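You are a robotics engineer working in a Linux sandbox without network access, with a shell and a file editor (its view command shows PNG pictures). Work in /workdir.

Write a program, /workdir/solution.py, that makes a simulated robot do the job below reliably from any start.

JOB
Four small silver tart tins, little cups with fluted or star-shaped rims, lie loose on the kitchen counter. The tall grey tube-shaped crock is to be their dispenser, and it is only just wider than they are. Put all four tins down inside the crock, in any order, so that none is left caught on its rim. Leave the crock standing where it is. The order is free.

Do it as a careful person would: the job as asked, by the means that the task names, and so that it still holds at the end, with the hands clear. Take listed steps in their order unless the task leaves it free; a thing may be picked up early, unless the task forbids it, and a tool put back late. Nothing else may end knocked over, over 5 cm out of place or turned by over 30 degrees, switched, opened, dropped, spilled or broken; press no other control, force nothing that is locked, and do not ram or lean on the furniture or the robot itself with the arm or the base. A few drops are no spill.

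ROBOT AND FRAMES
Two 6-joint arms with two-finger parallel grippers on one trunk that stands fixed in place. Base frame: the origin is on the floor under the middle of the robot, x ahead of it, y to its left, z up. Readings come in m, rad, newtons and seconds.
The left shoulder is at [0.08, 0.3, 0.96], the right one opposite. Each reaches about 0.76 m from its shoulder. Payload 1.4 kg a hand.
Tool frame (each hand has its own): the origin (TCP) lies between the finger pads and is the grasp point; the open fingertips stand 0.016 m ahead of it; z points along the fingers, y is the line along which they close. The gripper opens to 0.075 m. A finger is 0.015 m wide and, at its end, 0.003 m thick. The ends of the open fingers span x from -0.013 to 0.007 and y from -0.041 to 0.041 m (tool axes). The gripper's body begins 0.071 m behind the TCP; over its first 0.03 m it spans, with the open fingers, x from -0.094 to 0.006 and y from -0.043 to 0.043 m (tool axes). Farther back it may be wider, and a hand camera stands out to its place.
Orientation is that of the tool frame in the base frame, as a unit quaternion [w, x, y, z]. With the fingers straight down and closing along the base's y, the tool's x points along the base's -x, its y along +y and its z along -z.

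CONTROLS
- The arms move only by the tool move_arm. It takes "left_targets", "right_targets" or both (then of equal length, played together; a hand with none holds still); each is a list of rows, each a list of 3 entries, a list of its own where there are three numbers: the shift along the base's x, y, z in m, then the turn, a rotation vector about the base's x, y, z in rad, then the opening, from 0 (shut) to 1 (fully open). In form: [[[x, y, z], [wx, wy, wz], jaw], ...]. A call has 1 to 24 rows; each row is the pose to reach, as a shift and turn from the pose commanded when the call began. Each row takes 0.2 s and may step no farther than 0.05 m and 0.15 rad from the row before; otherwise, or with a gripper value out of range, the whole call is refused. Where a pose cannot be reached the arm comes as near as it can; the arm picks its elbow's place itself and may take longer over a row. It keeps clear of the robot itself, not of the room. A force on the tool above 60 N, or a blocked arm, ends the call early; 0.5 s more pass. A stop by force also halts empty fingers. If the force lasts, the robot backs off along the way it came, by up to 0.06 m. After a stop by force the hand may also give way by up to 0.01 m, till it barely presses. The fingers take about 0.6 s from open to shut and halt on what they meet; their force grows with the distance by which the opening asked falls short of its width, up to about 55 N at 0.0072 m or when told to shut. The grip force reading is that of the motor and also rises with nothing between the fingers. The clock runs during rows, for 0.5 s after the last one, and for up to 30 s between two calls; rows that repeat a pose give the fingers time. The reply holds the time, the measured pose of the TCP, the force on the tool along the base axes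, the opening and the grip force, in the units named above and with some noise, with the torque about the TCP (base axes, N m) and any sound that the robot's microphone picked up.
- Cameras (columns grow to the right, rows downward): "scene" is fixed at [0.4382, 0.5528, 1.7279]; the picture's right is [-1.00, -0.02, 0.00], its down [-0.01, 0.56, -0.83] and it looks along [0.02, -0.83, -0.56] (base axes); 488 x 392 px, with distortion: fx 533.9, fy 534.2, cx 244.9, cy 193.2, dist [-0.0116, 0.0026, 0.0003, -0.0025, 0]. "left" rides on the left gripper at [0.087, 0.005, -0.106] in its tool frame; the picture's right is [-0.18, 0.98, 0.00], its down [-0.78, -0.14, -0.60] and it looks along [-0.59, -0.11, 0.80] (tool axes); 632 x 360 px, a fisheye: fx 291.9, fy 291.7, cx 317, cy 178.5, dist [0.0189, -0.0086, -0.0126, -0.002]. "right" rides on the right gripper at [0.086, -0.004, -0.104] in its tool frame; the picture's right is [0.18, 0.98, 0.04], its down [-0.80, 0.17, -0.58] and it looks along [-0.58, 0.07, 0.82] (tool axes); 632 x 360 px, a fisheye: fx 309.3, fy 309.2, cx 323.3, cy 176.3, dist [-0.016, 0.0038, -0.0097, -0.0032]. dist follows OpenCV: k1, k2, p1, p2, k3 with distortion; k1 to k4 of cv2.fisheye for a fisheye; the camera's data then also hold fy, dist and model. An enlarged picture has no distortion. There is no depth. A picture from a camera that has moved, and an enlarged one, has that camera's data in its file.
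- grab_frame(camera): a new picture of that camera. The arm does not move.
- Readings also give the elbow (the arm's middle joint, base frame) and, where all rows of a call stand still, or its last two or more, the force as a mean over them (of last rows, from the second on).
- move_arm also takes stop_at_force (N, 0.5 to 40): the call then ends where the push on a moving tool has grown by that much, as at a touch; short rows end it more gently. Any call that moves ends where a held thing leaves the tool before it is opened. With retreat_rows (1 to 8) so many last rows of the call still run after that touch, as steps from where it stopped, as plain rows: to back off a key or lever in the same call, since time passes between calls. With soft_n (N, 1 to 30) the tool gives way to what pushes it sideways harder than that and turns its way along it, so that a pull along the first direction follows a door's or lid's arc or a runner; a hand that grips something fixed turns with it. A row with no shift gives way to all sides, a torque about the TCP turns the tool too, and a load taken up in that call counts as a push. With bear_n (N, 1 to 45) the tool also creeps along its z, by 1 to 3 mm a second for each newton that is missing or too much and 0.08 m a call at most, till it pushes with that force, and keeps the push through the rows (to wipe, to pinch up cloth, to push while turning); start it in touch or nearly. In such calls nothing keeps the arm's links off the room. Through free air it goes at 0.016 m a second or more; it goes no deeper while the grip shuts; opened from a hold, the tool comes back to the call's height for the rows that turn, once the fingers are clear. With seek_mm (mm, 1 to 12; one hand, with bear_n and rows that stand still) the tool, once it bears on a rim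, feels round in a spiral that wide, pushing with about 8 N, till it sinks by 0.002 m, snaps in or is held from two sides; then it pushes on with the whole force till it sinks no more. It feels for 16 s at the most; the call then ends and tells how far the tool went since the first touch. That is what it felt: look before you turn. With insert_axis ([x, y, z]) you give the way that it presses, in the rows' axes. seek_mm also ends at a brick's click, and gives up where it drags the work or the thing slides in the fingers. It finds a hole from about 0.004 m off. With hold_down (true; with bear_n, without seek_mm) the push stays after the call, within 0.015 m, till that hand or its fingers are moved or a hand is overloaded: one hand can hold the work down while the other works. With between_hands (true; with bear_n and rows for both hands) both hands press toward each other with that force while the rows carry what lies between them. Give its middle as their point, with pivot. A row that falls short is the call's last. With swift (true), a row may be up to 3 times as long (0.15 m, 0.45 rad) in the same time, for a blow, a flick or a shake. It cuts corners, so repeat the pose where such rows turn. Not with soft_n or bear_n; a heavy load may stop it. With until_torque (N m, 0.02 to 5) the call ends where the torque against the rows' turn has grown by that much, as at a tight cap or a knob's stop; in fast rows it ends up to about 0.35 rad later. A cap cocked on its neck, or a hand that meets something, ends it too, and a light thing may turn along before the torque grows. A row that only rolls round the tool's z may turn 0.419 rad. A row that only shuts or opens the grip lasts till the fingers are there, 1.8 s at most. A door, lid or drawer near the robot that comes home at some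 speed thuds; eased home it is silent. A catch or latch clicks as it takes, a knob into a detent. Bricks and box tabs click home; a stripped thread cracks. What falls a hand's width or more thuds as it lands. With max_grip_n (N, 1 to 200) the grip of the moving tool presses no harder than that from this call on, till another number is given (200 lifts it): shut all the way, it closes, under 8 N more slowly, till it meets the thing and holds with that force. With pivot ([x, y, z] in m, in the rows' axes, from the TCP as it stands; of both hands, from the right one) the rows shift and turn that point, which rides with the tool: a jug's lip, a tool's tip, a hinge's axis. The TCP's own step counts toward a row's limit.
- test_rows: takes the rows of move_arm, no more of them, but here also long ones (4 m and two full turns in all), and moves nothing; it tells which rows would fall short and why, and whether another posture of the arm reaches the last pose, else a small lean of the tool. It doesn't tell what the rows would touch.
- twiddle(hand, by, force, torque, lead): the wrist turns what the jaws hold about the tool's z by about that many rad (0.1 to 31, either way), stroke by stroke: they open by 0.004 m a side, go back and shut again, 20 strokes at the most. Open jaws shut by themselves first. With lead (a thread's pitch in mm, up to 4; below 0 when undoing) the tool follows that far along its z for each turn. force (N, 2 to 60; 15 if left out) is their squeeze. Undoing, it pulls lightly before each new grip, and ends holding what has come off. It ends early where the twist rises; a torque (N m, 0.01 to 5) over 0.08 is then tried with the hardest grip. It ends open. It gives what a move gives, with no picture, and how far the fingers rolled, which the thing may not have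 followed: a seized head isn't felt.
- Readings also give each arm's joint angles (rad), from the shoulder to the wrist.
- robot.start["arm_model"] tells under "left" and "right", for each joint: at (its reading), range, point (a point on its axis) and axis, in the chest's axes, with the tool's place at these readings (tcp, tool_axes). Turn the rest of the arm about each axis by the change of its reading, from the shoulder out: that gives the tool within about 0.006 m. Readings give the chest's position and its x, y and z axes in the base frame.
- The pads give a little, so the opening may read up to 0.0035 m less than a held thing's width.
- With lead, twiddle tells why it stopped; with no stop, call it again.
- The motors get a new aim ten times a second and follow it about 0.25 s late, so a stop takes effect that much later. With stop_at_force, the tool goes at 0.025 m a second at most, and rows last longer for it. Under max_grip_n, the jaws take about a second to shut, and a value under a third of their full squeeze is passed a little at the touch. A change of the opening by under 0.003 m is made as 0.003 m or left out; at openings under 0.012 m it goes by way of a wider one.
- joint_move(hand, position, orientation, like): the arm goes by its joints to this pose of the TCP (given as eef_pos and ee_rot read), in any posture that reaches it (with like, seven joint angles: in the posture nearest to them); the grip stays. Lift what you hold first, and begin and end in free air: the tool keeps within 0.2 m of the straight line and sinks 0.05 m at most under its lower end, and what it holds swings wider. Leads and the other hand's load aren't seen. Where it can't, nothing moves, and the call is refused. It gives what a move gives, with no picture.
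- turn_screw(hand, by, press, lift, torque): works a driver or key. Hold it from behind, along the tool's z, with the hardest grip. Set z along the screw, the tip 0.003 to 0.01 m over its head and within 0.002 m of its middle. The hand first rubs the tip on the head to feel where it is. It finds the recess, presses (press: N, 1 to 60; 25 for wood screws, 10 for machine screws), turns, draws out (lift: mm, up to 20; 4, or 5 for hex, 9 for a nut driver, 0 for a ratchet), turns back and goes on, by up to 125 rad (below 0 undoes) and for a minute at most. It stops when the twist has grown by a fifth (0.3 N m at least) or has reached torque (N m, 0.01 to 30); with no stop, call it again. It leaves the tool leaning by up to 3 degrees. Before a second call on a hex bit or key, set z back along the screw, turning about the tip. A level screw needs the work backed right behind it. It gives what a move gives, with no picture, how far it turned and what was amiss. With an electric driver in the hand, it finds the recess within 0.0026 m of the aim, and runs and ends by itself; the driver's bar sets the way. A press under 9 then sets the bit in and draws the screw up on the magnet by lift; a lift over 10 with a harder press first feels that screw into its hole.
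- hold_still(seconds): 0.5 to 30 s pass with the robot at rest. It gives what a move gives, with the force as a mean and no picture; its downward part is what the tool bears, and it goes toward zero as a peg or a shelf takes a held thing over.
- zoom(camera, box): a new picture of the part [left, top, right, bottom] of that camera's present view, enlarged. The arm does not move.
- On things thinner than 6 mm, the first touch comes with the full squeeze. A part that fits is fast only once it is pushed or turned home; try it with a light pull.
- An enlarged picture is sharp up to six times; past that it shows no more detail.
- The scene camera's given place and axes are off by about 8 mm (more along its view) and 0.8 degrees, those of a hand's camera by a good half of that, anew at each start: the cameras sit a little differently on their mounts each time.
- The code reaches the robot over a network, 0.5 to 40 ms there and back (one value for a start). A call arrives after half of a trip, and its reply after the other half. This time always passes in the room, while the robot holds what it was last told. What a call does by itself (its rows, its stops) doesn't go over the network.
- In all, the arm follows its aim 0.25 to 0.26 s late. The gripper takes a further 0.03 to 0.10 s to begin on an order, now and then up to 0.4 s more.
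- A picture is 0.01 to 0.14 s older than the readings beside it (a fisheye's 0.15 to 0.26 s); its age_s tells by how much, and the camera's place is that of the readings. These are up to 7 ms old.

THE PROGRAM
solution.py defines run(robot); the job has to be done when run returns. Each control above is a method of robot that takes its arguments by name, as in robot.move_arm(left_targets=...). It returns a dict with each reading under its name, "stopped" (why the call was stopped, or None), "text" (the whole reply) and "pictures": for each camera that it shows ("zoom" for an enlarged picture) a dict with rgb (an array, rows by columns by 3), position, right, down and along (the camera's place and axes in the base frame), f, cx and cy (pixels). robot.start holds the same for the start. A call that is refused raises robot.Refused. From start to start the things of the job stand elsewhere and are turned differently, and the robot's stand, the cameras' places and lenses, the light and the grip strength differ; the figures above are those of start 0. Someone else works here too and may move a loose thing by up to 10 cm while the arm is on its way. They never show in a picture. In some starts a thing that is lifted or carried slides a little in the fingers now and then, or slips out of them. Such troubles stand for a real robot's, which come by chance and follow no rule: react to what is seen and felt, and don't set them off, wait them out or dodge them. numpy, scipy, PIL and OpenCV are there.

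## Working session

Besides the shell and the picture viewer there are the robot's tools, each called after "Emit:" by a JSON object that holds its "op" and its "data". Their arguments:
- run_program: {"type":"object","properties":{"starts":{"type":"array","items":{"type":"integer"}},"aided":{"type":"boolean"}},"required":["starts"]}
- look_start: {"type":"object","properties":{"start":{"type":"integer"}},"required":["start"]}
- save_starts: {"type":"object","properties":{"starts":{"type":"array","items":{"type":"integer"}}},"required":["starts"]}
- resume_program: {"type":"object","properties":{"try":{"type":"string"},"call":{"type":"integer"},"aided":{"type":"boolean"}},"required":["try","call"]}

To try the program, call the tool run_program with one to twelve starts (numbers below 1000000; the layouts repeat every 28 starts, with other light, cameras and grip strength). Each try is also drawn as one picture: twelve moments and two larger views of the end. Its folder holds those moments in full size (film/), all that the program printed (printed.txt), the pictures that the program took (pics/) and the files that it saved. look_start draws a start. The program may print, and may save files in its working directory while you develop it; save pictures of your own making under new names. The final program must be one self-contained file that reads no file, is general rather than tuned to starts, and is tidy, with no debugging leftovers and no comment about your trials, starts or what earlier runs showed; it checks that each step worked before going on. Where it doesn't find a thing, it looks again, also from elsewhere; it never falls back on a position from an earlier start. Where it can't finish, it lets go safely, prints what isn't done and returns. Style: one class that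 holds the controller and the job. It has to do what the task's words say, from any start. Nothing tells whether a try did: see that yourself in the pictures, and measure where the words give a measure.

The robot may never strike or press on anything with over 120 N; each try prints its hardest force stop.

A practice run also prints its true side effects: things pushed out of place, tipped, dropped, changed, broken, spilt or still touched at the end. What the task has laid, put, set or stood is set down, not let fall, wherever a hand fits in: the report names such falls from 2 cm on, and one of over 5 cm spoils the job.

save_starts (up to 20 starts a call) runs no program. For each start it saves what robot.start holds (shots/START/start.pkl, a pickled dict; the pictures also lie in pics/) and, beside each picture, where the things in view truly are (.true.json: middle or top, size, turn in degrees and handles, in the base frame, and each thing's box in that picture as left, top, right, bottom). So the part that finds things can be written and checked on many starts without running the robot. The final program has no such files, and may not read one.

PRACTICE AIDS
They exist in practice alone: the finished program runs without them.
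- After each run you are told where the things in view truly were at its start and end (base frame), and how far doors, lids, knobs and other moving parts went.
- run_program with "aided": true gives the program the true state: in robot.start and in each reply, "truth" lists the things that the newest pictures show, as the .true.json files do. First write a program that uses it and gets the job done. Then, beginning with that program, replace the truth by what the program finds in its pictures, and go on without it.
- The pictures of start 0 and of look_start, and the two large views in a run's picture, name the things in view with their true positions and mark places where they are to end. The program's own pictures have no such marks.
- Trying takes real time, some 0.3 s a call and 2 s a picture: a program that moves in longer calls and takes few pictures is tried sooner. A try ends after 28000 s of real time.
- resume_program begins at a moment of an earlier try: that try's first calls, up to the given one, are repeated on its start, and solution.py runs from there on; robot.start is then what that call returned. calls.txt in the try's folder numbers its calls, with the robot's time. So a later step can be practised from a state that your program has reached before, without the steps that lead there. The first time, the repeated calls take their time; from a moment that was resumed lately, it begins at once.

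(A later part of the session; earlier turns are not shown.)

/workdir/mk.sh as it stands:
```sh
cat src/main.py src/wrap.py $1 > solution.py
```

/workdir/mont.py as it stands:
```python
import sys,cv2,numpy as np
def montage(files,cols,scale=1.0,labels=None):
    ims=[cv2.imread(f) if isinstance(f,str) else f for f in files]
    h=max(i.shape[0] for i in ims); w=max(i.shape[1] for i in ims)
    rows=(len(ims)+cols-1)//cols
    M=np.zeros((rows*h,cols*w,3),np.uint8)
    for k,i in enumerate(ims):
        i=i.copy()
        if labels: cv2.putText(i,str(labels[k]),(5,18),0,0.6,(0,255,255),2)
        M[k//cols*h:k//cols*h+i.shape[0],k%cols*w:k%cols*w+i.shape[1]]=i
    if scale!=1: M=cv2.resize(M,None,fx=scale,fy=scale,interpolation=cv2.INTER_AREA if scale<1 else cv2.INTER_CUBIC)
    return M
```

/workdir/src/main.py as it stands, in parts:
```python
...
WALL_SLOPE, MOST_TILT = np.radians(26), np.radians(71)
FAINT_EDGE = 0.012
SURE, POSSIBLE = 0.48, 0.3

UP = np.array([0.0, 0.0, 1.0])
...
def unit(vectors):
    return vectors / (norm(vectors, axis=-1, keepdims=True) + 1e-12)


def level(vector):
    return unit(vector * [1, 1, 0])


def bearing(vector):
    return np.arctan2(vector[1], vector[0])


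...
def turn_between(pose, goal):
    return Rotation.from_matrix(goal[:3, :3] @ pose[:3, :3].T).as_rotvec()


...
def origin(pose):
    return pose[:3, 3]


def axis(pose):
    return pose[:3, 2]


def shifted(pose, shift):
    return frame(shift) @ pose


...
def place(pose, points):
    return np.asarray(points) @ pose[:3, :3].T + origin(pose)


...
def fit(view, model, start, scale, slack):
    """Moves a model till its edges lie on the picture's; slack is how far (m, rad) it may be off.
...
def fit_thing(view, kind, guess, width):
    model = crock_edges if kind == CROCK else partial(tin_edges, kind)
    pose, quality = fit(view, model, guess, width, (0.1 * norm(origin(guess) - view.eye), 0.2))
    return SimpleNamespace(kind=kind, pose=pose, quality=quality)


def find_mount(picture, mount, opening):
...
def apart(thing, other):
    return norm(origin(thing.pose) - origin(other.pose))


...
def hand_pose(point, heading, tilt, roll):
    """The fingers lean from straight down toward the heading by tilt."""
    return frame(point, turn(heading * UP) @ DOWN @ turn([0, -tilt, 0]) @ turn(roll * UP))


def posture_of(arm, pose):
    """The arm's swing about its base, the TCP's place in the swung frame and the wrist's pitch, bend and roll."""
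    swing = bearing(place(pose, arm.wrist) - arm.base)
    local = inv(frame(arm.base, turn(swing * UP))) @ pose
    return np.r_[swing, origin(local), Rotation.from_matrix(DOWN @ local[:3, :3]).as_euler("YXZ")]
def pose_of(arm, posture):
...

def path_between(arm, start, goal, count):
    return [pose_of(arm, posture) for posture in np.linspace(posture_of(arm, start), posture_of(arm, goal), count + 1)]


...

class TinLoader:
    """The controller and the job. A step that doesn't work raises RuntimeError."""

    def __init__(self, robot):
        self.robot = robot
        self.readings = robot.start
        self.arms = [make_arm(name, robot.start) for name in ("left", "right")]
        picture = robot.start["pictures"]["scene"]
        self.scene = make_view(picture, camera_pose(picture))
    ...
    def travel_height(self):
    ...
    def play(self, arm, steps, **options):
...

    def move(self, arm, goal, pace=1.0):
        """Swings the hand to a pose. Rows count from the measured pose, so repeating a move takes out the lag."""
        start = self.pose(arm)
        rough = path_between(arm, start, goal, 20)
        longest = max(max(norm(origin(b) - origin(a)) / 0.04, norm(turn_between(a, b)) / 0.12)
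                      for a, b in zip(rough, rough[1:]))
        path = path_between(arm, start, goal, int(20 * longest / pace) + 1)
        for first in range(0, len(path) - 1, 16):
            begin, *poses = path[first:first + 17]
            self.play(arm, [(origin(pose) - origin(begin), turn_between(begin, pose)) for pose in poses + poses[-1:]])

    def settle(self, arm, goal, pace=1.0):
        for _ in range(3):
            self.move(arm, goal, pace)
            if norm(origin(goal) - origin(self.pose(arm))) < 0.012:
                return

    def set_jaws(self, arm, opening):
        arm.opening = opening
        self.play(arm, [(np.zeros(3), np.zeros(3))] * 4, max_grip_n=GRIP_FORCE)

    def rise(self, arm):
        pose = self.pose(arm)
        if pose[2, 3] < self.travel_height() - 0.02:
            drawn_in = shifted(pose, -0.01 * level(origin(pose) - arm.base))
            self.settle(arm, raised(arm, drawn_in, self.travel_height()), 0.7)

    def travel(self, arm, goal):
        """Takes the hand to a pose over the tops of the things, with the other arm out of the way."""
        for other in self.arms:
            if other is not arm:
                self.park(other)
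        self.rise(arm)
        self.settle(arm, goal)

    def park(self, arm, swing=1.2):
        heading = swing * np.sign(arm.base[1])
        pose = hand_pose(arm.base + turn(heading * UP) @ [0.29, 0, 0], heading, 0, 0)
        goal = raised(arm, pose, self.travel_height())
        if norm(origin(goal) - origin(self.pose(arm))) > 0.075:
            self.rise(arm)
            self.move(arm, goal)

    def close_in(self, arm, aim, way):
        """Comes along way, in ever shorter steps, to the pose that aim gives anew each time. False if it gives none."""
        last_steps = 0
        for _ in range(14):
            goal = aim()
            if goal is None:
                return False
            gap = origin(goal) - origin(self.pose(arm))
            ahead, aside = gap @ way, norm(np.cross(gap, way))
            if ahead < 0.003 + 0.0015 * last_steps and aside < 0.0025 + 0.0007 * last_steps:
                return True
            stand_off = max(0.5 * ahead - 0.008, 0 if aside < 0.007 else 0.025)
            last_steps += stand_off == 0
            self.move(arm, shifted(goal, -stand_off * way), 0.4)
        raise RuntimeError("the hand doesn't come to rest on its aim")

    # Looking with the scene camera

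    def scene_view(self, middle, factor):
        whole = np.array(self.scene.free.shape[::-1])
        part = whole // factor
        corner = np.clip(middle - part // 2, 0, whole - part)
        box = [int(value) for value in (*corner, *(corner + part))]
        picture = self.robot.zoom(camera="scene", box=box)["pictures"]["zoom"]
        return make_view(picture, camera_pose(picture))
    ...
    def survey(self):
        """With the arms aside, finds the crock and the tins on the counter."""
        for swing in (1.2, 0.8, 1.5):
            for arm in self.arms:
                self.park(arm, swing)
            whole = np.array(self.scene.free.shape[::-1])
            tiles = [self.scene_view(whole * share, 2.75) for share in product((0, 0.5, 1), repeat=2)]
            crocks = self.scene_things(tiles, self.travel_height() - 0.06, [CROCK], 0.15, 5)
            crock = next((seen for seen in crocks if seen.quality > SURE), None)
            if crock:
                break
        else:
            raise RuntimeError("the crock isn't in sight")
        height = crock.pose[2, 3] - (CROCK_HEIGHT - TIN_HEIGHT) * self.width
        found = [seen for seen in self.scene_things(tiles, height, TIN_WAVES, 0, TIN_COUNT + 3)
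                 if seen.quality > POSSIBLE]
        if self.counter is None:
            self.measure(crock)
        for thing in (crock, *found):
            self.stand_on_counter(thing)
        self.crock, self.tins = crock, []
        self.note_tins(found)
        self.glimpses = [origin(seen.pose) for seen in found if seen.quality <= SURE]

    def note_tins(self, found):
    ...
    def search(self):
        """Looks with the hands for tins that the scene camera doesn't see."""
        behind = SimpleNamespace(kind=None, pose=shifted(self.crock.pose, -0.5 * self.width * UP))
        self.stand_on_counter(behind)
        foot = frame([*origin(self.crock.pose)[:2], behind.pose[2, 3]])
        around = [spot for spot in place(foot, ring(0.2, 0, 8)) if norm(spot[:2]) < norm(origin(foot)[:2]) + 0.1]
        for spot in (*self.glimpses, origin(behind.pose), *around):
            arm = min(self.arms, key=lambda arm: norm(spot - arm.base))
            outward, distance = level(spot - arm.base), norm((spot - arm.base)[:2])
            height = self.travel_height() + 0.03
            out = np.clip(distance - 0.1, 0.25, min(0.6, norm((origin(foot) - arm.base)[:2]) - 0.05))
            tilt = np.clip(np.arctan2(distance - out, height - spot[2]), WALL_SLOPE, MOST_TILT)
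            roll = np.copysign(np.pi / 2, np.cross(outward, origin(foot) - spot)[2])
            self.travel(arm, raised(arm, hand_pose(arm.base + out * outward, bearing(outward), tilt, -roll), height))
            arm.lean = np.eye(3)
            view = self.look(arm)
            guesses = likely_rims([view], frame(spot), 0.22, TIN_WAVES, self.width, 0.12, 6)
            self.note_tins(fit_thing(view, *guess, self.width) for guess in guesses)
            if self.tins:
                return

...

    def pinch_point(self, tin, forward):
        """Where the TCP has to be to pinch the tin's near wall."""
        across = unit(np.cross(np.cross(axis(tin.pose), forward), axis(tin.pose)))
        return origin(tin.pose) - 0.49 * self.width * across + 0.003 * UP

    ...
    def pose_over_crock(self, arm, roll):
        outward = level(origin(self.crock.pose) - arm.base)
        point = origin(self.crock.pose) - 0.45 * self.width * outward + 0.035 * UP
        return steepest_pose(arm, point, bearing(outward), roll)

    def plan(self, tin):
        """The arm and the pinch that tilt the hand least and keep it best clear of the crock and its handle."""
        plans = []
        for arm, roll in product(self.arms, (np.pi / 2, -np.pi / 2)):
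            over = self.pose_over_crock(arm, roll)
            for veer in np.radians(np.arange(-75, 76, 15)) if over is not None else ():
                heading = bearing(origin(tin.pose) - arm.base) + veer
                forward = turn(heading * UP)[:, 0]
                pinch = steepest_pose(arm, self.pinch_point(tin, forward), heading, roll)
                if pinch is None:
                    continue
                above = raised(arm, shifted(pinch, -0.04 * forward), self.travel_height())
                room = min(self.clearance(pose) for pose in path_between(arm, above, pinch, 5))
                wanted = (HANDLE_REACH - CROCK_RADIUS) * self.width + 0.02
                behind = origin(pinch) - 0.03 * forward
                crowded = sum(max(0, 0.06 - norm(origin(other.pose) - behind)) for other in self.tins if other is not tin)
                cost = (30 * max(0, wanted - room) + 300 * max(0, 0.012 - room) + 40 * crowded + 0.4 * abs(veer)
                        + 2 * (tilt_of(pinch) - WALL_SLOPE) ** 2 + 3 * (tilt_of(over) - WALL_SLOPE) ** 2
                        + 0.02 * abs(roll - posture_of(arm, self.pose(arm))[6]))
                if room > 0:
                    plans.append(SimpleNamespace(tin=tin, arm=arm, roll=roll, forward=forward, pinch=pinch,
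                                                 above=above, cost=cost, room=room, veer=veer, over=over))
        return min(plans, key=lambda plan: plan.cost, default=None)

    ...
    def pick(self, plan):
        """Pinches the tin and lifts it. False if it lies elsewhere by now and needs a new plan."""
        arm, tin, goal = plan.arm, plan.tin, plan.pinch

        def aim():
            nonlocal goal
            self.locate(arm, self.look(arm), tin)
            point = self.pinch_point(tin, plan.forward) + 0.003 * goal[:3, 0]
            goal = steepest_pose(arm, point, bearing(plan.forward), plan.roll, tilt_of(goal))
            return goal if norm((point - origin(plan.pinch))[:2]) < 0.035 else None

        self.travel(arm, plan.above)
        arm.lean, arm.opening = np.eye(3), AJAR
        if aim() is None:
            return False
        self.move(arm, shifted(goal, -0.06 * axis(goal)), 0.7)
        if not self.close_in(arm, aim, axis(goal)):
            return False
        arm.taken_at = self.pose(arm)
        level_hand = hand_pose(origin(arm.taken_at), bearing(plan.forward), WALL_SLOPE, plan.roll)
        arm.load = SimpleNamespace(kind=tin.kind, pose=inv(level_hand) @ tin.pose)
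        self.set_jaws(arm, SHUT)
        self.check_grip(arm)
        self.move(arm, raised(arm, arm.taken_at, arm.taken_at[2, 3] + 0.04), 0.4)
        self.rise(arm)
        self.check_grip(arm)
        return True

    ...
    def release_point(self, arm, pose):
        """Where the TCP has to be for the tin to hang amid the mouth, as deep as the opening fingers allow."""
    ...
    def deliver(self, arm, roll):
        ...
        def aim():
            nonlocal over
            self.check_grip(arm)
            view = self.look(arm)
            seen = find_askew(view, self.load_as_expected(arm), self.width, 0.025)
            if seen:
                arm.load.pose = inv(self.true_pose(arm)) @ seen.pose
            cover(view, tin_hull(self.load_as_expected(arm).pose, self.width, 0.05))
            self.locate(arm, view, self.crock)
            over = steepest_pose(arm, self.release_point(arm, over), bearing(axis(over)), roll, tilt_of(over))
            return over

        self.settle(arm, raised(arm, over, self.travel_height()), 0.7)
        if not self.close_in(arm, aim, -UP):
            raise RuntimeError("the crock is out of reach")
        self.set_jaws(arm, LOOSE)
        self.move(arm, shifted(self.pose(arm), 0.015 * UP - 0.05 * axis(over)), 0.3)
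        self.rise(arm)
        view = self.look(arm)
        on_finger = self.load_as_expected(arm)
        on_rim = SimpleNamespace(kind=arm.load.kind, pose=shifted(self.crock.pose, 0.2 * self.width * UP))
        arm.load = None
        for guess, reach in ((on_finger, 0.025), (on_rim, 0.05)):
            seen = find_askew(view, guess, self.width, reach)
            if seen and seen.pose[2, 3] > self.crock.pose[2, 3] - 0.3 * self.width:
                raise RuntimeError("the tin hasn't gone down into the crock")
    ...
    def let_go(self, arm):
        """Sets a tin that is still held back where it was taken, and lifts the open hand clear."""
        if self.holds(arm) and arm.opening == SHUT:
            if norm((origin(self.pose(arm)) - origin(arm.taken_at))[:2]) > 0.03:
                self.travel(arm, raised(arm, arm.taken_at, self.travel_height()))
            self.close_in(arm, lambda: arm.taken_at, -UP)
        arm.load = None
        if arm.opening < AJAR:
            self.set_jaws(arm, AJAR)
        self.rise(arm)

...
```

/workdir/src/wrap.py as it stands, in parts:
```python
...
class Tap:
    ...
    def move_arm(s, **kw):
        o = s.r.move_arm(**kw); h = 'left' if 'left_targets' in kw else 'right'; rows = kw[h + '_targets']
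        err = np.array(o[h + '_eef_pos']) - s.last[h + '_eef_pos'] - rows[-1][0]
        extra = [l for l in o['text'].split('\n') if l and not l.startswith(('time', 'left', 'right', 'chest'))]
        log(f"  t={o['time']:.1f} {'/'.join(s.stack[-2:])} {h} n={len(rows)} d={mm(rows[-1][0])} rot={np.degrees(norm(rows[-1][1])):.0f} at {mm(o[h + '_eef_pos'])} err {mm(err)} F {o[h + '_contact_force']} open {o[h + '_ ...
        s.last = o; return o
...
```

View /workdir/shots/2/pics/000_scene.png

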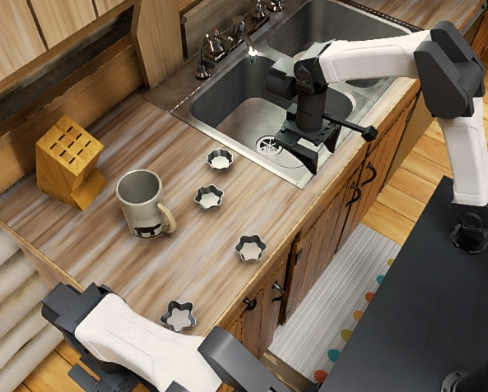

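```bash
cd /workdir && cp src/main.py src/main_v1.py && python3 - <<'E'
import re
s=open('src/main.py').read()
def rep(a,b,n=1):
    global s
    assert s.count(a)==n,(a,s.count(a))
    s=s.replace(a,b)
rep('''FAINT_EDGE = 0.012
''','''SCANT, ENOUGH, AMPLE = 0.025, 0.06, 0.13
FAINT_EDGE = 0.012
''')
rep('''    pose, quality = fit(view, model, guess, width, (0.1 * norm(origin(guess) - view.eye), 0.2))
    return SimpleNamespace(kind=kind, pose=pose, quality=quality)
''','''    pose, quality = fit(view, model, guess, width, (0.1 * norm(origin(guess) - view.eye), 0.2))
    edge_on = axis(pose) @ unit(view.eye - origin(pose)) < 0.3
    return SimpleNamespace(kind=kind, pose=pose, quality=0.0 if edge_on else quality)
''')
a=s.index('def path_between'); b=s.index('class TinLoader')
s=s[:a]+'''def spare(arm, pose):
    """How far (rad) the joints are from their limits at a pose; below zero it is out of reach."""
    pitch, bend, roll = posture_of(arm, pose)[4:]
    wrist = place(pose, arm.wrist) - arm.base
    out, up = norm(wrist[:2]) - arm.shoulder + arm.link * np.sin(pitch), wrist[2] + arm.link * np.cos(pitch)
    span = np.hypot(out, up)
    if not 0.12 < span < arm.upper + arm.fore:
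        return -1.0
    stretch = (arm.upper + arm.fore - span) / np.interp(-pitch, (0.9, 1.15), (0.2, 0.05))
    rise = np.arctan2(up, out) - np.arccos((span ** 2 + arm.fore ** 2 - arm.upper ** 2) / (2 * span * arm.fore))
    fold = rise + np.pi / 2 + pitch
    return min(stretch, arm.most_fold - fold, arm.most_bend - abs(bend), arm.most_roll - abs(roll))


def drawn_in(arm, pose, margin):
    """The pose brought as much nearer to the arm's base as it takes to have that margin to spare."""
    inward = level(arm.base - origin(pose))
    options = (shifted(pose, back * inward) for back in np.arange(0, 0.3, 0.002))
    return next((option for option in options if spare(arm, option) > margin), pose)


def raised(arm, pose, height):
    return drawn_in(arm, shifted(pose, (height - pose[2, 3]) * UP), AMPLE)


def path_between(arm, start, goal, count):
    """Poses that swing the hand from start to goal, nowhere nearer to the joints' limits than at its ends."""
    margin = min(spare(arm, start), spare(arm, goal), AMPLE) - 0.01
    postures = np.linspace(posture_of(arm, start), posture_of(arm, goal), count + 1)
    return [drawn_in(arm, pose_of(arm, posture), margin) for posture in postures]


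def backed_off(pose, distance):
    return shifted(pose, -distance * axis(pose))


def tilt_of(pose):
    return np.arccos(np.clip(-pose[2, 2], -1, 1))


def steepest_pose(arm, point, heading, roll, least_tilt=WALL_SLOPE, margin=ENOUGH):
    """The least tilted pose in which the hand can come to a point along its fingers, or None."""
    for tilt in np.arange(least_tilt, MOST_TILT, np.radians(2)):
        pose = hand_pose(point, heading, tilt, roll)
        if min(spare(arm, pose), spare(arm, backed_off(pose, 0.06))) > margin:
            return pose
    return None


'''+s[b:]
a=s.index('    def move(self'); b=s.index('    def set_jaws')
s=s[:a]+'''    def move(self, arm, goal, pace=1.0):
        """Swings the hand to a pose. Rows count from the measured pose, which takes out the arm's sag."""
        for _ in range(6):
            start = self.pose(arm)
            rough = path_between(arm, start, goal, 8)
            longest = max(max(norm(origin(b) - origin(a)) / 0.04, norm(turn_between(a, b)) / 0.12)
                          for a, b in zip(rough, rough[1:]))
            path = path_between(arm, start, goal, int(8 * longest / pace) + 1)[1:]
            poses = path[:20] + path[:20][-1:]
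            self.play(arm, [(origin(pose) - origin(start), turn_between(start, pose)) for pose in poses])
            if len(path) <= 20 and norm(origin(goal) - origin(self.pose(arm))) < 0.02:
                return
        raise RuntimeError(f"the {arm.name} hand doesn't get to its goal")

'''+s[b:]
rep('''            drawn_in = shifted(pose, -0.01 * level(origin(pose) - arm.base))
            self.settle(arm, raised(arm, drawn_in, self.travel_height()), 0.7)
''','''            nearer = shifted(pose, 0.01 * level(arm.base - origin(pose)))
            self.move(arm, raised(arm, nearer, self.travel_height()), 0.7)
''')
rep("self.settle(arm, goal)","self.move(arm, goal)")
a=s.index('    def close_in'); b=s.index('    # Looking with the scene')
s=s[:a]+'''    def close_in(self, arm, aim, tolerance):
        """Comes along the fingers, in ever shorter steps, to the pose that aim gives anew each time.

        False as soon as it gives none."""
        last_steps = 0
        for _ in range(14):
            goal = aim()
            if goal is None:
                return False
            gap = place(inv(goal), origin(self.pose(arm)))
            ahead, aside = -gap[2], norm(gap[:2])
            if ahead < 0.003 + 0.0015 * last_steps and aside < tolerance + 0.0007 * last_steps:
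                return True
            stand_off = np.interp(ahead, (-0.004, 0, 0.016, 0.136), (-0.004, 0, 0, 0.06))
            if aside > 0.01:
                stand_off = max(stand_off, 0.025)
            last_steps += stand_off <= 0
            self.move(arm, backed_off(goal, stand_off), 0.7 if stand_off > 0.04 else 0.4)
        raise RuntimeError("the hand doesn't come to rest on its aim")

'''+s[b:]
rep('''        self.glimpses = [origin(seen.pose) for seen in found if seen.quality <= SURE]
''','''        self.glimpses = [origin(seen.pose) for seen in found if seen.quality <= SURE and apart(seen, crock) < 0.45]
''')
rep('''            height = self.travel_height() + 0.03
''','''            if distance < 0.25 or abs(bearing(outward)) > 1.2:
                continue
            height = self.travel_height() + 0.03
''')
rep('''bearing(plan.forward), plan.roll, tilt_of(goal))''','''bearing(plan.forward), plan.roll, tilt_of(goal), SCANT)''')
rep('''        if aim() is None:
            return False
        self.move(arm, shifted(goal, -0.06 * axis(goal)), 0.7)
        if not self.close_in(arm, aim, axis(goal)):
''','''        if not self.close_in(arm, aim, 0.0025):
''')
rep('''        self.move(arm, raised(arm, arm.taken_at, arm.taken_at[2, 3] + 0.04), 0.4)
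        self.rise(arm)
''','''        self.move(arm, drawn_in(arm, shifted(arm.taken_at, 0.04 * UP), ENOUGH), 0.4)
        self.move(arm, self.above(arm, goal), 0.7)
''')
rep('''above = raised(arm, shifted(pinch, -0.04 * forward), self.travel_height())''','''above = self.above(arm, pinch)''')
rep('''    def pinch_point(self''','''    def above(self, arm, pose):
        """The pose at travel height from which the hand comes down to a pose."""
        return raised(arm, shifted(pose, -0.04 * level(axis(pose))), self.travel_height())

    def pinch_point(self''')
rep('''            over = steepest_pose(arm, self.release_point(arm, over), bearing(axis(over)), roll, tilt_of(over))
''','''            over = steepest_pose(arm, self.release_point(arm, over), bearing(axis(over)), roll, tilt_of(over), SCANT)
''')
rep('''        self.settle(arm, raised(arm, over, self.travel_height()), 0.7)
        if not self.close_in(arm, aim, -UP):
''','''        self.move(arm, self.above(arm, over), 0.7)
        if not self.close_in(arm, aim, 0.0035):
''')
rep('''        self.move(arm, shifted(self.pose(arm), 0.015 * UP - 0.05 * axis(over)), 0.3)
''','''        self.move(arm, drawn_in(arm, shifted(backed_off(self.pose(arm), 0.05), 0.015 * UP), SCANT), 0.3)
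''')
rep('''self.travel(arm, raised(arm, arm.taken_at, self.travel_height()))
            self.close_in(arm, lambda: arm.taken_at, -UP)''','''self.travel(arm, self.above(arm, arm.taken_at))
            self.close_in(arm, lambda: arm.taken_at, 0.008)''')
rep("0.45 * self.width * outward + 0.035 * UP","0.45 * self.width * outward + 0.02 * UP")
rep("- 0.49 * self.width * across + 0.003 * UP","- 0.49 * self.width * across + 0.002 * UP")
open('src/main.py','w').write(s)
w=open('src/wrap.py').read()
w=w.replace("not l.startswith(('time', 'left', 'right', 'chest'))","not l.startswith(('time', 'left_', 'right_', 'chest'))")
open('src/wrap.py','w').write(w)
E
python3 tplan.py
```

```text
 0 r-1 v +0 t26/26 room  70 | r-1 v +0 t26/26 room  88 | r+1 v+30 t26/26 room  73 | r-1 v-45 t38/26 room  78 1.1
 1 r-1 v +0 t26/28 room  96 | r+1 v +0 t26/28 room  76 | l+1 v +0 t26/36 room  86 | r+1 v+30 t26/28 room  88 2.2
 2 l+1 v +0 t26/34 room 191 | l+1 v +0 t26/34 room 146 | r-1 v +0 t26/42 room  85 | r-1 v +0 t26/42 room 110 1.9
 3 l+1 v +0 t26/34 room 118 | l+1 v +0 t26/34 room 102 | l-1 v +0 t26/34 room  74 | r+1 v +0 t26/38 room  89 2.3
 4 l+1 v +0 t26/38 room  66 | l+1 v +0 t26/38 room 139 | l+1 v +0 t26/38 room 116 | r+1 v+15 t36/52 room  95 1.9
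 5 r-1 v +0 t26/50 room 119 | r-1 v +0 t26/50 room 189 | r-1 v +0 t34/50 room  75 | r+1 v+15 t34/50 room  65 2.1
 6 l+1 v +0 t26/36 room 205 | l-1 v +0 t32/36 room  73 | l+1 v+15 t26/36 room  95 | l-1 v+30 t58/36 room  86 2.2
 7 l+1 v +0 t26/26 room  84 | r-1 v +0 t26/26 room  81 | r-1 v +0 t26/26 room 103 | l-1 v +0 t26/26 room  89 1.9
 8 l+1 v +0 t26/38 room 201 | l+1 v +0 t26/38 room 116 | l-1 v+15 t30/38 room  78 | r-1 v +0 t26/52 room  97 2.1
 9 l+1 v +0 t26/46 room 160 | l+1 v +0 t26/46 room 112 | r-1 v +0 t26/46 room 127 | r+1 v+15 t42/46 room  56 1.9
10 l+1 v +0 t26/40 room 215 | l+1 v +0 t26/40 room 107 | l+1 v+15 t36/40 room  76 | r-1 v +0 t32/50 room  74 1.8
11 r-1 v +0 t26/40 room 115 | r-1 v +0 t26/40 room 142 | r+1 v +0 t26/40 room  83 | r-1 v +0 t30/40 room 107 2.1
12 r-1 v +0 t26/52 room 136 | r-1 v +0 t26/52 room  71 | r-1 v +0 t26/52 room 141 | r-1 v +0 t26/52 room 196 1.8
13 l+1 v +0 t26/48 room 171 | l+1 v +0 t26/48 room 123 | l+1 v +0 t38/48 room 115 | r-1 v +0 t26/54 room 102 2.1
14 l+1 v +0 t26/32 room 107 | r+1 v +0 t26/36 room 143 | r+1 v +0 t26/36 room 108 | r+1 v+30 t44/36 room  73 2.2
15 l+1 v +0 t26/32 room 151 | l+1 v +0 t30/32 room  78 | l+1 v +0 t26/32 room  65 | r-1 v +0 t26/44 room  76 1.9
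16 l+1 v +0 t26/28 room 131 | l+1 v +0 t26/28 room 113 | l+1 v+30 t26/28 room  75 | r+1 v +0 t26/50 room  65 2.0
17 l+1 v +0 t26/36 room 178 | l+1 v +0 t26/36 room 124 | l+1 v +0 t36/36 room  98 | l-1 v+15 t46/36 room  58 2.1
18 r-1 v +0 t26/42 room 124 | r-1 v +0 t26/42 room 111 | r-1 v +0 t26/42 room  85 | r+1 v +0 t26/42 room  73 2.1
19 l+1 v +0 t26/44 room  68 | l+1 v +0 t26/44 room 139 | l+1 v +0 t26/44 room 141 | r-1 v +0 t26/48 room  66 2.0
20 l+1 v +0 t26/42 room 164 | l-1 v +0 t36/42 room  74 | l-1 v+30 t60/42 room  62 | r-1 v+15 t66/66 room  50 1.9
21 r-1 v +0 t26/38 room 120 | r+1 v +0 t26/38 room  93 | l+1 v +0 t26/42 room  76 | r-1 v+15 t26/38 room  75 2.1
22 l+1 v +0 t26/28 room 164 | l+1 v +0 t26/28 room  90 | l+1 v+15 t26/28 room  78 | r+1 v +0 t26/44 room  80 2.1
23 l+1 v +0 t26/34 room  93 | l+1 v +0 t26/34 room 137 | l+1 v +0 t26/34 room 120 | r-1 v +0 t38/58 room  74 2.0
24 r-1 v +0 t26/40 room  91 | r-1 v +0 t26/40 room 110 | r-1 v +0 t26/40 room 191 | r+1 v+15 t26/40 room  79 2.1
25 l+1 v +0 t26/32 room  96 | l+1 v +0 t26/32 room 134 | l+1 v +0 t26/32 room 128 | r-1 v +0 t26/42 room 117 2.2
26 r-1 v +0 t26/30 room 162 | r-1 v +0 t26/30 room 139 | r+1 v+15 t26/30 room  83 | l-1 v-15 t26/36 room  86 2.3
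27 l+1 v +0 t26/26 room 102 | l-1 v +0 t26/26 room  80 | r+1 v +0 t26/28 room  69 | l-1 v +0 t26/26 room  62 1.9
```

```bash
cd /workdir && sh mk.sh
```

```text
(no output)
```

Emit:
{"op": "run_program", "data": {"starts": [28,34,45,48,51,13], "aided": true}}

```text
start 28: the program ran to its end; ended at 244 s after 252 calls; force stops 0; side effects: none; picture: runs/010_start28/film.png
truly, at the start (base frame, m): tart tin middle [0.415, -0.522, 0.864], turned -24.0 degrees; utensil crock middle [0.563, -0.426, 0.923], turned 160.0 degrees; tart tin middle [0.492, -0.553, 0.864], turned -46.0 degrees; tart tin middle [0.647, -0.311, 0.864], turned -81.0 degrees; tart tin middle [0.477, -0.345, 0.864], turned 145.0 degrees; drinking water tap middle [0.469, -0.852, 0.906], turned to -0.0 degrees (shut 0.0, open 50.0); faucet spout middle [0.376, -0.954, 0.922], turned to 0.0 degrees (shut 0.0, open 92.0); hot tap middle [0.446, -0.948, 0.901], turned to 0.0 degrees (shut 0.0, open 70.0)
truly, at the end (base frame, m): utensil crock middle [0.563, -0.425, 0.923], turned 160.0 degrees; tart tin middle [0.554, -0.447, 0.898], turned -32.0 degrees; drinking water tap middle [0.469, -0.852, 0.906], turned to -0.0 degrees (shut 0.0, open 50.0); faucet spout middle [0.376, -0.954, 0.922], turned to 0.0 degrees (shut 0.0, open 92.0)
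truly, parts that move: drinking water tap turns from 0 (shut) to 50 (open) degrees: -0 at the start, -0 to -0 on the way, -0 at the end; faucet spout turns from 0 (shut) to 92 (open) degrees: 0 at the start, 0 to 0 on the way, 0 at the end; hot tap turns from 0 (shut) to 70 (open) degrees: 0 at the start, 0 to 0 on the way, 0 at the end; paper towel roll turns from 0 (shut) to 360 (open) degrees: -0 at the start, -0 to -0 on the way, -0 at the end; candle drawer slides from 0 (shut) to 339 (open) mm: 0 at the start, 0 to 0 on the way, 0 at the end
Trouble at 5 s: the left hand doesn't get to its goal
Trouble at 10 s: the left hand doesn't get to its goal
Trouble at 15 s: the right hand doesn't get to its goal
Trouble at 24 s: the left hand doesn't get to its goal
Trouble at 28 s: the right hand doesn't get to its goal
Trouble at 32 s: the left hand doesn't get to its goal
Trouble at 54 s: the tin isn't where it was
Trouble at 59 s: the left hand doesn't get to its goal
Trouble at 68 s: the right hand doesn't get to its goal
Trouble at 73 s: the left hand doesn't get to its goal
Trouble at 77 s: the right hand doesn't get to its goal
Trouble at 81 s: the left hand doesn't get to its goal
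Trouble at 230 s: the right hand doesn't get to its goal
Trouble at 236 s: the right hand doesn't get to its goal
All four tins are down inside the crock.
time 236 cpu 58 pics 98

start 34: the program ran to its end; ended at 308 s after 319 calls; force stops 0; side effects: none; picture: runs/010_start34/film.png
truly, at the start (base frame, m): tart tin middle [0.587, -0.096, 0.883], turned 81.0 degrees; utensil crock middle [0.626, 0.154, 0.945], turned -134.0 degrees; tart tin middle [0.694, -0.093, 0.883], turned -99.0 degrees; tart tin middle [0.422, 0.242, 0.883], turned 115.0 degrees; tart tin middle [0.525, 0.014, 0.883], turned -12.0 degrees; candle drawer middle [0.574, 0.076, 0.752], slid to 0.0 (shut 0.0, open 0.348)
truly, at the end (base frame, m): tart tin middle [0.636, 0.141, 0.913], turned 94.0 degrees; utensil crock middle [0.625, 0.154, 0.945], turned -134.0 degrees; tart tin middle [0.641, 0.136, 0.922], turned -114.0 degrees; tart tin middle [0.632, 0.144, 0.905], turned 83.0 degrees; tart tin middle [0.638, 0.139, 0.891], turned -39.0 degrees
truly, parts that move: candle drawer slides from 0 (shut) to 348 (open) mm: 0 at the start, 0 to 0 on the way, 0 at the end; paper towel roll turns from 0 (shut) to 360 (open) degrees: -0 at the start, -0 to -0 on the way, -0 at the end; drinking water tap turns from 0 (shut) to 50 (open) degrees: -0 at the start, -0 to -0 on the way, -0 at the end; hot tap turns from 0 (shut) to 70 (open) degrees: 0 at the start, 0 to 0 on the way, 0 at the end; faucet spout turns from 0 (shut) to 92 (open) degrees: 0 at the start, 0 to 0 on the way, 0 at the end
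Trouble at 7 s: the left hand doesn't get to its goal
Trouble at 12 s: the right hand doesn't get to its goal
Trouble at 17 s: the left hand doesn't get to its goal
Trouble at 22 s: the right hand doesn't get to its goal
Trouble at 30 s: the right hand doesn't get to its goal
Trouble at 35 s: the right hand doesn't get to its goal
Trouble at 39 s: the right hand doesn't get to its goal
Trouble at 170 s: the tin isn't where it was
Trouble at 176 s: the right hand doesn't get to its goal
Trouble at 182 s: the left hand doesn't get to its goal
Trouble at 186 s: the right hand doesn't get to its goal
Trouble at 190 s: the left hand doesn't get to its goal
Trouble at 195 s: the right hand doesn't get to its goal
Trouble at 200 s: the left hand doesn't get to its goal
Trouble at 204 s: the right hand doesn't get to its goal
Trouble at 254 s: the left hand doesn't get to its goal
Trouble at 260 s: the right hand doesn't get to its goal
Trouble at 264 s: the left hand doesn't get to its goal
Trouble at 269 s: the right hand doesn't get to its goal
Trouble at 273 s: the left hand doesn't get to its goal
Trouble at 278 s: the right hand doesn't get to its goal
Trouble at 282 s: the left hand doesn't get to its goal
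Trouble at 289 s: the right hand doesn't get to its goal
Trouble at 293 s: the left hand doesn't get to its goal
Trouble at 300 s: the left hand doesn't get to its goal
All four tins are down inside the crock.
time 300 cpu 61 pics 96

start 45: the program ran to its end; ended at 200 s after 233 calls; force stops 0; side effects: none; picture: runs/010_start45/film.png
truly, at the start (base frame, m): tart tin middle [0.577, -0.149, 0.86], turned -168.0 degrees; utensil crock middle [0.663, 0.103, 0.919], turned 3.0 degrees; tart tin middle [0.667, -0.092, 0.86], turned -169.0 degrees; tart tin middle [0.463, 0.188, 0.86], turned -9.0 degrees; tart tin middle [0.481, 0.011, 0.86], turned 63.0 degrees; candle drawer middle [0.59, 0.045, 0.733], slid to 0.0 (shut 0.0, open 0.334)
truly, at the end (base frame, m): tart tin middle [0.577, -0.149, 0.86], turned -168.0 degrees; utensil crock middle [0.663, 0.103, 0.919], turned 3.0 degrees; tart tin middle [0.667, -0.092, 0.86], turned -169.0 degrees; tart tin middle [0.463, 0.188, 0.86], turned -9.0 degrees; tart tin middle [0.481, 0.011, 0.86], turned 63.0 degrees
truly, parts that move: candle drawer slides from 0 (shut) to 334 (open) mm: 0 at the start, 0 to 0 on the way, 0 at the end
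Trouble at 5 s: the left hand doesn't get to its goal
Trouble at 9 s: the left hand doesn't get to its goal
Trouble at 14 s: the right hand doesn't get to its goal
Trouble at 19 s: the left hand doesn't get to its goal
Trouble at 24 s: the right hand doesn't get to its goal
Trouble at 29 s: the left hand doesn't get to its goal
Trouble at 34 s: the right hand doesn't get to its goal
Trouble at 38 s: the left hand doesn't get to its goal
Trouble at 45 s: the right hand doesn't get to its goal
Trouble at 50 s: the right hand doesn't get to its goal
Trouble at 65 s: the left camera doesn't show its fingers
Trouble at 74 s: the left hand doesn't get to its goal
Trouble at 89 s: the left camera doesn't show its fingers
Trouble at 98 s: the left hand doesn't get to its goal
Trouble at 102 s: the left hand doesn't get to its goal
Trouble at 117 s: the left camera doesn't show its fingers
Trouble at 126 s: the left hand doesn't get to its goal
Trouble at 141 s: the left camera doesn't show its fingers
Trouble at 149 s: the left hand doesn't get to its goal
Trouble at 153 s: the left hand doesn't get to its goal
Trouble at 168 s: the left camera doesn't show its fingers
Trouble at 177 s: the left hand doesn't get to its goal
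Trouble at 192 s: the left camera doesn't show its fingers
Trouble at 200 s: the left hand doesn't get to its goal
Not done: 0 of 4 tins were seen to go into the crock; the rest could not be put in.
time 200 cpu 55 pics 108

start 48: the program ran to its end; ended at 259 s after 275 calls; force stops 0; side effects: none; picture: runs/010_start48/film.png
truly, at the start (base frame, m): tart tin middle [0.715, -0.064, 0.877], turned -50.0 degrees; utensil crock middle [0.672, 0.111, 0.934], turned -24.0 degrees; tart tin middle [0.781, 0.01, 0.877], turned -53.0 degrees; tart tin middle [0.484, 0.136, 0.877], turned 51.0 degrees; tart tin middle [0.615, -0.091, 0.877], turned 151.0 degrees; candle drawer middle [0.587, 0.08, 0.75], slid to 0.0 (shut 0.0, open 0.34); slotted wooden block middle [0.727, 0.28, 0.961], turned 27.0 degrees
truly, at the end (base frame, m): tart tin middle [0.715, -0.064, 0.877], turned -50.0 degrees; utensil crock middle [0.672, 0.111, 0.934], turned -24.0 degrees; tart tin middle [0.781, 0.01, 0.877], turned -53.0 degrees; tart tin middle [0.682, 0.133, 0.884], turned -22.0 degrees; tart tin middle [0.678, 0.131, 0.896], turned 160.0 degrees
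truly, parts that move: candle drawer slides from 0 (shut) to 340 (open) mm: 0 at the start, 0 to 0 on the way, 0 at the end; paper towel roll turns from 0 (shut) to 360 (open) degrees: 0 at the start, 0 to 0 on the way, 0 at the end; drinking water tap turns from 0 (shut) to 50 (open) degrees: -0 at the start, -0 to -0 on the way, -0 at the end
Trouble at 5 s: the left hand doesn't get to its goal
Trouble at 9 s: the left hand doesn't get to its goal
Trouble at 15 s: the right hand doesn't get to its goal
Trouble at 19 s: the left hand doesn't get to its goal
Trouble at 25 s: the right hand doesn't get to its goal
Trouble at 30 s: the left hand doesn't get to its goal
Trouble at 37 s: the left hand doesn't get to its goal
Trouble at 42 s: the right hand doesn't get to its goal
Trouble at 47 s: the right hand doesn't get to its goal
Trouble at 135 s: the left hand doesn't get to its goal
Trouble at 141 s: the right hand doesn't get to its goal
Trouble at 149 s: the left hand doesn't get to its goal
Trouble at 153 s: the right hand doesn't get to its goal
Trouble at 157 s: the left hand doesn't get to its goal
Trouble at 180 s: the left hand doesn't get to its goal
Trouble at 189 s: the left hand doesn't get to its goal
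Trouble at 194 s: the left hand doesn't get to its goal
Trouble at 214 s: the left hand doesn't get to its goal
Trouble at 222 s: the left hand doesn't get to its goal
Trouble at 226 s: the left hand doesn't get to its goal
Trouble at 246 s: the left hand doesn't get to its goal
Trouble at 254 s: the left hand doesn't get to its goal
Trouble at 259 s: the left hand doesn't get to its goal
Not done: 2 of 4 tins were seen to go into the crock; the rest could not be put in.
time 259 cpu 59 pics 92

start 51: the program ran to its end; ended at 229 s after 254 calls; force stops 0; side effects: none; picture: runs/010_start51/film.png
truly, at the start (base frame, m): tart tin middle [0.51, -0.074, 0.857], turned 25.0 degrees; utensil crock middle [0.633, 0.118, 0.914], turned -73.0 degrees; tart tin middle [0.708, -0.065, 0.857], turned 70.0 degrees; tart tin middle [0.485, 0.145, 0.857], turned 38.0 degrees; tart tin middle [0.479, 0.026, 0.857], turned -78.0 degrees; candle drawer middle [0.623, 0.083, 0.73], slid to 0.0 (shut 0.0, open 0.337); slotted wooden block middle [0.787, 0.222, 0.945], turned -8.0 degrees
truly, at the end (base frame, m): tart tin middle [0.51, -0.074, 0.857], turned 25.0 degrees; utensil crock middle [0.633, 0.118, 0.914], turned -73.0 degrees; tart tin middle [0.708, -0.065, 0.857], turned 70.0 degrees; tart tin middle [0.485, 0.145, 0.857], turned 38.0 degrees; tart tin middle [0.479, 0.026, 0.857], turned -78.0 degrees
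truly, parts that move: candle drawer slides from 0 (shut) to 337 (open) mm: 0 at the start, 0 to 0 on the way, 0 at the end
Trouble at 5 s: the left hand doesn't get to its goal
Trouble at 10 s: the left hand doesn't get to its goal
Trouble at 15 s: the right hand doesn't get to its goal
Trouble at 20 s: the left hand doesn't get to its goal
Trouble at 26 s: the right hand doesn't get to its goal
Trouble at 31 s: the left hand doesn't get to its goal
Trouble at 36 s: the right hand doesn't get to its goal
Trouble at 40 s: the left hand doesn't get to its goal
Trouble at 48 s: the right hand doesn't get to its goal
Trouble at 53 s: the right hand doesn't get to its goal
Trouble at 58 s: the right hand doesn't get to its goal
Trouble at 74 s: the left camera doesn't show its fingers
Trouble at 83 s: the left hand doesn't get to its goal
Trouble at 98 s: the left camera doesn't show its fingers
Trouble at 107 s: the left hand doesn't get to its goal
Trouble at 123 s: the left camera doesn't show its fingers
Trouble at 132 s: the left hand doesn't get to its goal
Trouble at 147 s: the left camera doesn't show its fingers
Trouble at 156 s: the left hand doesn't get to its goal
Trouble at 172 s: the left camera doesn't show its fingers
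Trouble at 181 s: the left hand doesn't get to its goal
Trouble at 196 s: the left camera doesn't show its fingers
Trouble at 205 s: the left hand doesn't get to its goal
Trouble at 220 s: the left camera doesn't show its fingers
Trouble at 229 s: the left hand doesn't get to its goal
Not done: 0 of 4 tins were seen to go into the crock; the rest could not be put in.
time 229 cpu 63 pics 126

start 13: the program ran to its end; ended at 274 s after 300 calls; force stops 0; side effects: none; picture: runs/010_start13/film.png
truly, at the start (base frame, m): tart tin middle [0.512, -0.213, 0.881], turned 135.0 degrees; utensil crock middle [0.65, 0.024, 0.942], turned -83.0 degrees; tart tin middle [0.63, -0.176, 0.881], turned -84.0 degrees; tart tin middle [0.489, 0.116, 0.881], turned -53.0 degrees; tart tin middle [0.484, -0.053, 0.881], turned 131.0 degrees; candle drawer middle [0.623, -0.058, 0.75], slid to 0.0 (shut 0.0, open 0.347)
truly, at the end (base frame, m): tart tin middle [0.512, -0.213, 0.881], turned 135.0 degrees; utensil crock middle [0.65, 0.024, 0.942], turned -83.0 degrees; tart tin middle [0.63, -0.176, 0.881], turned -84.0 degrees; tart tin middle [0.675, 0.024, 0.888], turned -10.0 degrees; tart tin middle [0.674, 0.017, 0.902], turned 154.0 degrees
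truly, parts that move: candle drawer slides from 0 (shut) to 347 (open) mm: 0 at the start, 0 to 0 on the way, 0 at the end; paper towel roll turns from 0 (shut) to 360 (open) degrees: 0 at the start, 0 to 0 on the way, 0 at the end
Trouble at 5 s: the left hand doesn't get to its goal
Trouble at 10 s: the left hand doesn't get to its goal
Trouble at 21 s: the left hand doesn't get to its goal
Trouble at 26 s: the left hand doesn't get to its goal
Trouble at 31 s: the right hand doesn't get to its goal
Trouble at 36 s: the right hand doesn't get to its goal
Trouble at 52 s: the left camera doesn't show its fingers
Trouble at 60 s: the left hand doesn't get to its goal
Trouble at 66 s: the left hand doesn't get to its goal
Trouble at 81 s: the left camera doesn't show its fingers
Trouble at 89 s: the left hand doesn't get to its goal
Trouble at 94 s: the left hand doesn't get to its goal
Trouble at 118 s: the right hand doesn't get to its goal
Trouble at 122 s: the right hand doesn't get to its goal
Trouble at 130 s: the left hand doesn't get to its goal
Trouble at 134 s: the right hand doesn't get to its goal
Trouble at 138 s: the left hand doesn't get to its goal
Trouble at 143 s: the right hand doesn't get to its goal
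Trouble at 147 s: the left hand doesn't get to its goal
Trouble at 152 s: the right hand doesn't get to its goal
Trouble at 156 s: the left hand doesn't get to its goal
Trouble at 160 s: the right hand doesn't get to its goal
Trouble at 165 s: the left hand doesn't get to its goal
Trouble at 172 s: the right hand doesn't get to its goal
Trouble at 177 s: the left hand doesn't get to its goal
Trouble at 184 s: the right hand doesn't get to its goal
Trouble at 274 s: the left hand doesn't get to its goal
Not done: 2 of 4 tins were seen to go into the crock; the rest could not be put in.
time 274 cpu 58 pics 95
```

```bash
cd /workdir && head -16 runs/010_start45/out.txt | cut -c1-330; python3 show.py 3 010_start45 '^(18|36) leftz.*calibrate|^1[5-9] leftz' 010_start51 '^1[5-9] leftz' 010_start13 '^1[5-9] leftz'
```

```text
  t=1.6 park/rise left n=7 d=[-10, 0, 158] rot=0 at [384, 303, 1006] err [1, 1, -44] F [-2.9, 0.8, -3.9] open 0.075 ['left hand out of reach, approached as far as the arm can: row 5 (row 5: joint 4 at its end (1 is at the shoulder); short by 0.011 m and 0.0 rad)', "left joints allow a turn about the tool's z of: [2.094, -2.094]"
  t=2.3 park/rise left n=3 d=[-1, -1, 44] rot=0 at [384, 303, 1008] err [0, 0, -42] F [1.1, -0.8, -0.1] open 0.075 ['left hand out of reach, approached as far as the arm can: row 1 (row 1: joint 4 at its end (1 is at the shoulder); short by 0.021 m and 0.0 rad)', "left joints allow a turn about the tool's z of: [2.094, -2.094]"]
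  t=3.0 park/rise left n=3 d=[0, 0, 42] rot=0 at [384, 303, 1010] err [0, 1, -40] F [2.0, -1.1, -0.8] open 0.075 ['left hand out of reach, approached as far as the arm can: row 1 (row 1: joint 4 at its end (1 is at the shoulder); short by 0.019 m and 0.0 rad)', "left joints allow a turn about the tool's z of: [2.094, -2.094]"]
  t=3.7 park/rise left n=3 d=[0, -1, 40] rot=0 at [383, 303, 1010] err [-1, 1, -40] F [0.7, -0.1, -0.4] open 0.075 ['left hand out of reach, approached as far as the arm can: row 1 (row 1: joint 4 at its end (1 is at the shoulder); short by 0.019 m and 0.0 rad)', "left joints allow a turn about the tool's z of: [2.094, -2.094]"]
  t=4.4 park/rise left n=3 d=[1, -1, 40] rot=0 at [382, 304, 1012] err [-1, 1, -38] F [-2.9, 0.3, -3.7] open 0.075 ['left hand out of reach, approached as far as the arm can: row 1 (row 1: joint 4 at its end (1 is at the shoulder); short by 0.018 m and 0.0 rad)', "left joints allow a turn about the tool's z of: [2.094, -2.094]"]
  t=5.1 park/rise left n=3 d=[1, -1, 38] rot=0 at [382, 302, 1014] err [-1, 0, -36] F [5.5, -0.3, 1.6] open 0.075 ['left hand out of reach, approached as far as the arm can: row 1 (row 1: joint 4 at its end (1 is at the shoulder); short by 0.018 m and 0.0 rad)', "left joints allow a turn about the tool's z of: [2.094, -2.094]"]
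PRINT Trouble at 5 s: the left hand doesn't get to its goal
  t=5.8 let_go/rise left n=3 d=[-10, 0, 36] rot=0 at [382, 303, 1014] err [9, 1, -36] F [0.5, -1.1, -1.2] open 0.075 ['left hand out of reach, approached as far as the arm can: row 1 (row 1: joint 4 at its end (1 is at the shoulder); short by 0.018 m and 0.0 rad)', "left joints allow a turn about the tool's z of: [2.094, -2.094]
  t=6.5 let_go/rise left n=3 d=[-9, -1, 36] rot=0 at [381, 303, 1017] err [9, 1, -33] F [2.6, 0.0, 1.4] open 0.075 ['left hand out of reach, approached as far as the arm can: row 1 (row 1: joint 4 at its end (1 is at the shoulder); short by 0.017 m and 0.0 rad)', "left joints allow a turn about the tool's z of: [2.094, -2.094]"]
  t=7.2 let_go/rise left n=3 d=[-9, -1, 33] rot=0 at [380, 303, 1018] err [8, 1, -32] F [2.2, 0.6, 0.4] open 0.075 ['left hand out of reach, approached as far as the arm can: row 1 (row 1: joint 4 at its end (1 is at the shoulder); short by 0.016 m and 0.0 rad)', "left joints allow a turn about the tool's z of: [2.094, -2.094]"]
  t=7.9 let_go/rise left n=3 d=[-8, -1, 32] rot=1 at [380, 303, 1019] err [8, 1, -31] F [3.0, 0.6, -0.5] open 0.075 ['left hand out of reach, approached as far as the arm can: row 1 (row 1: joint 4 at its end (1 is at the shoulder); short by 0.015 m and 0.0 rad)', "left joints allow a turn about the tool's z of: [2.094, -2.094]"
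  t=8.6 let_go/rise left n=3 d=[-8, -1, 31] rot=1 at [379, 303, 1021] err [7, 1, -29] F [7.1, 0.4, 3.8] open 0.075 ['left hand out of reach, approached as far as the arm can: row 1 (row 1: joint 4 at its end (1 is at the shoulder); short by 0.015 m and 0.0 rad)', "left joints allow a turn about the tool's z of: [2.094, -2.094]"]
  t=9.3 let_go/rise left n=3 d=[-7, -1, 29] rot=1 at [379, 303, 1021] err [7, 1, -29] F [2.3, 0.0, -0.6] open 0.075 ['left hand out of reach, approached as far as the arm can: row 1 (row 1: joint 4 at its end (1 is at the shoulder); short by 0.014 m and 0.017 rad)', "left joints allow a turn about the tool's z of: [2.094, -2.094
PRINT Trouble at 9 s: the left hand doesn't get to its goal
  t=10.8 let_go/rise right n=7 d=[-10, 0, 166] rot=0 at [388, -299, 1008] err [1, 0, -42] F [-1.7, -0.3, -2.7] open 0.075 ['right hand out of reach, approached as far as the arm can: row 5 (row 5: joint 4 at its end (1 is at the shoulder); short by 0.009 m and 0.0 rad)', "right joints allow a turn about the tool's z of: [2.094, 
  t=11.5 let_go/rise right n=3 d=[-1, 0, 42] rot=1 at [388, -299, 1010] err [1, 0, -40] F [1.9, 0.1, -0.6] open 0.075 ['right hand out of reach, approached as far as the arm can: row 1 (row 1: joint 4 at its end (1 is at the shoulder); short by 0.02 m and 0.0 rad)', "right joints allow a turn about the tool's z of: [2.094, -2.09
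```

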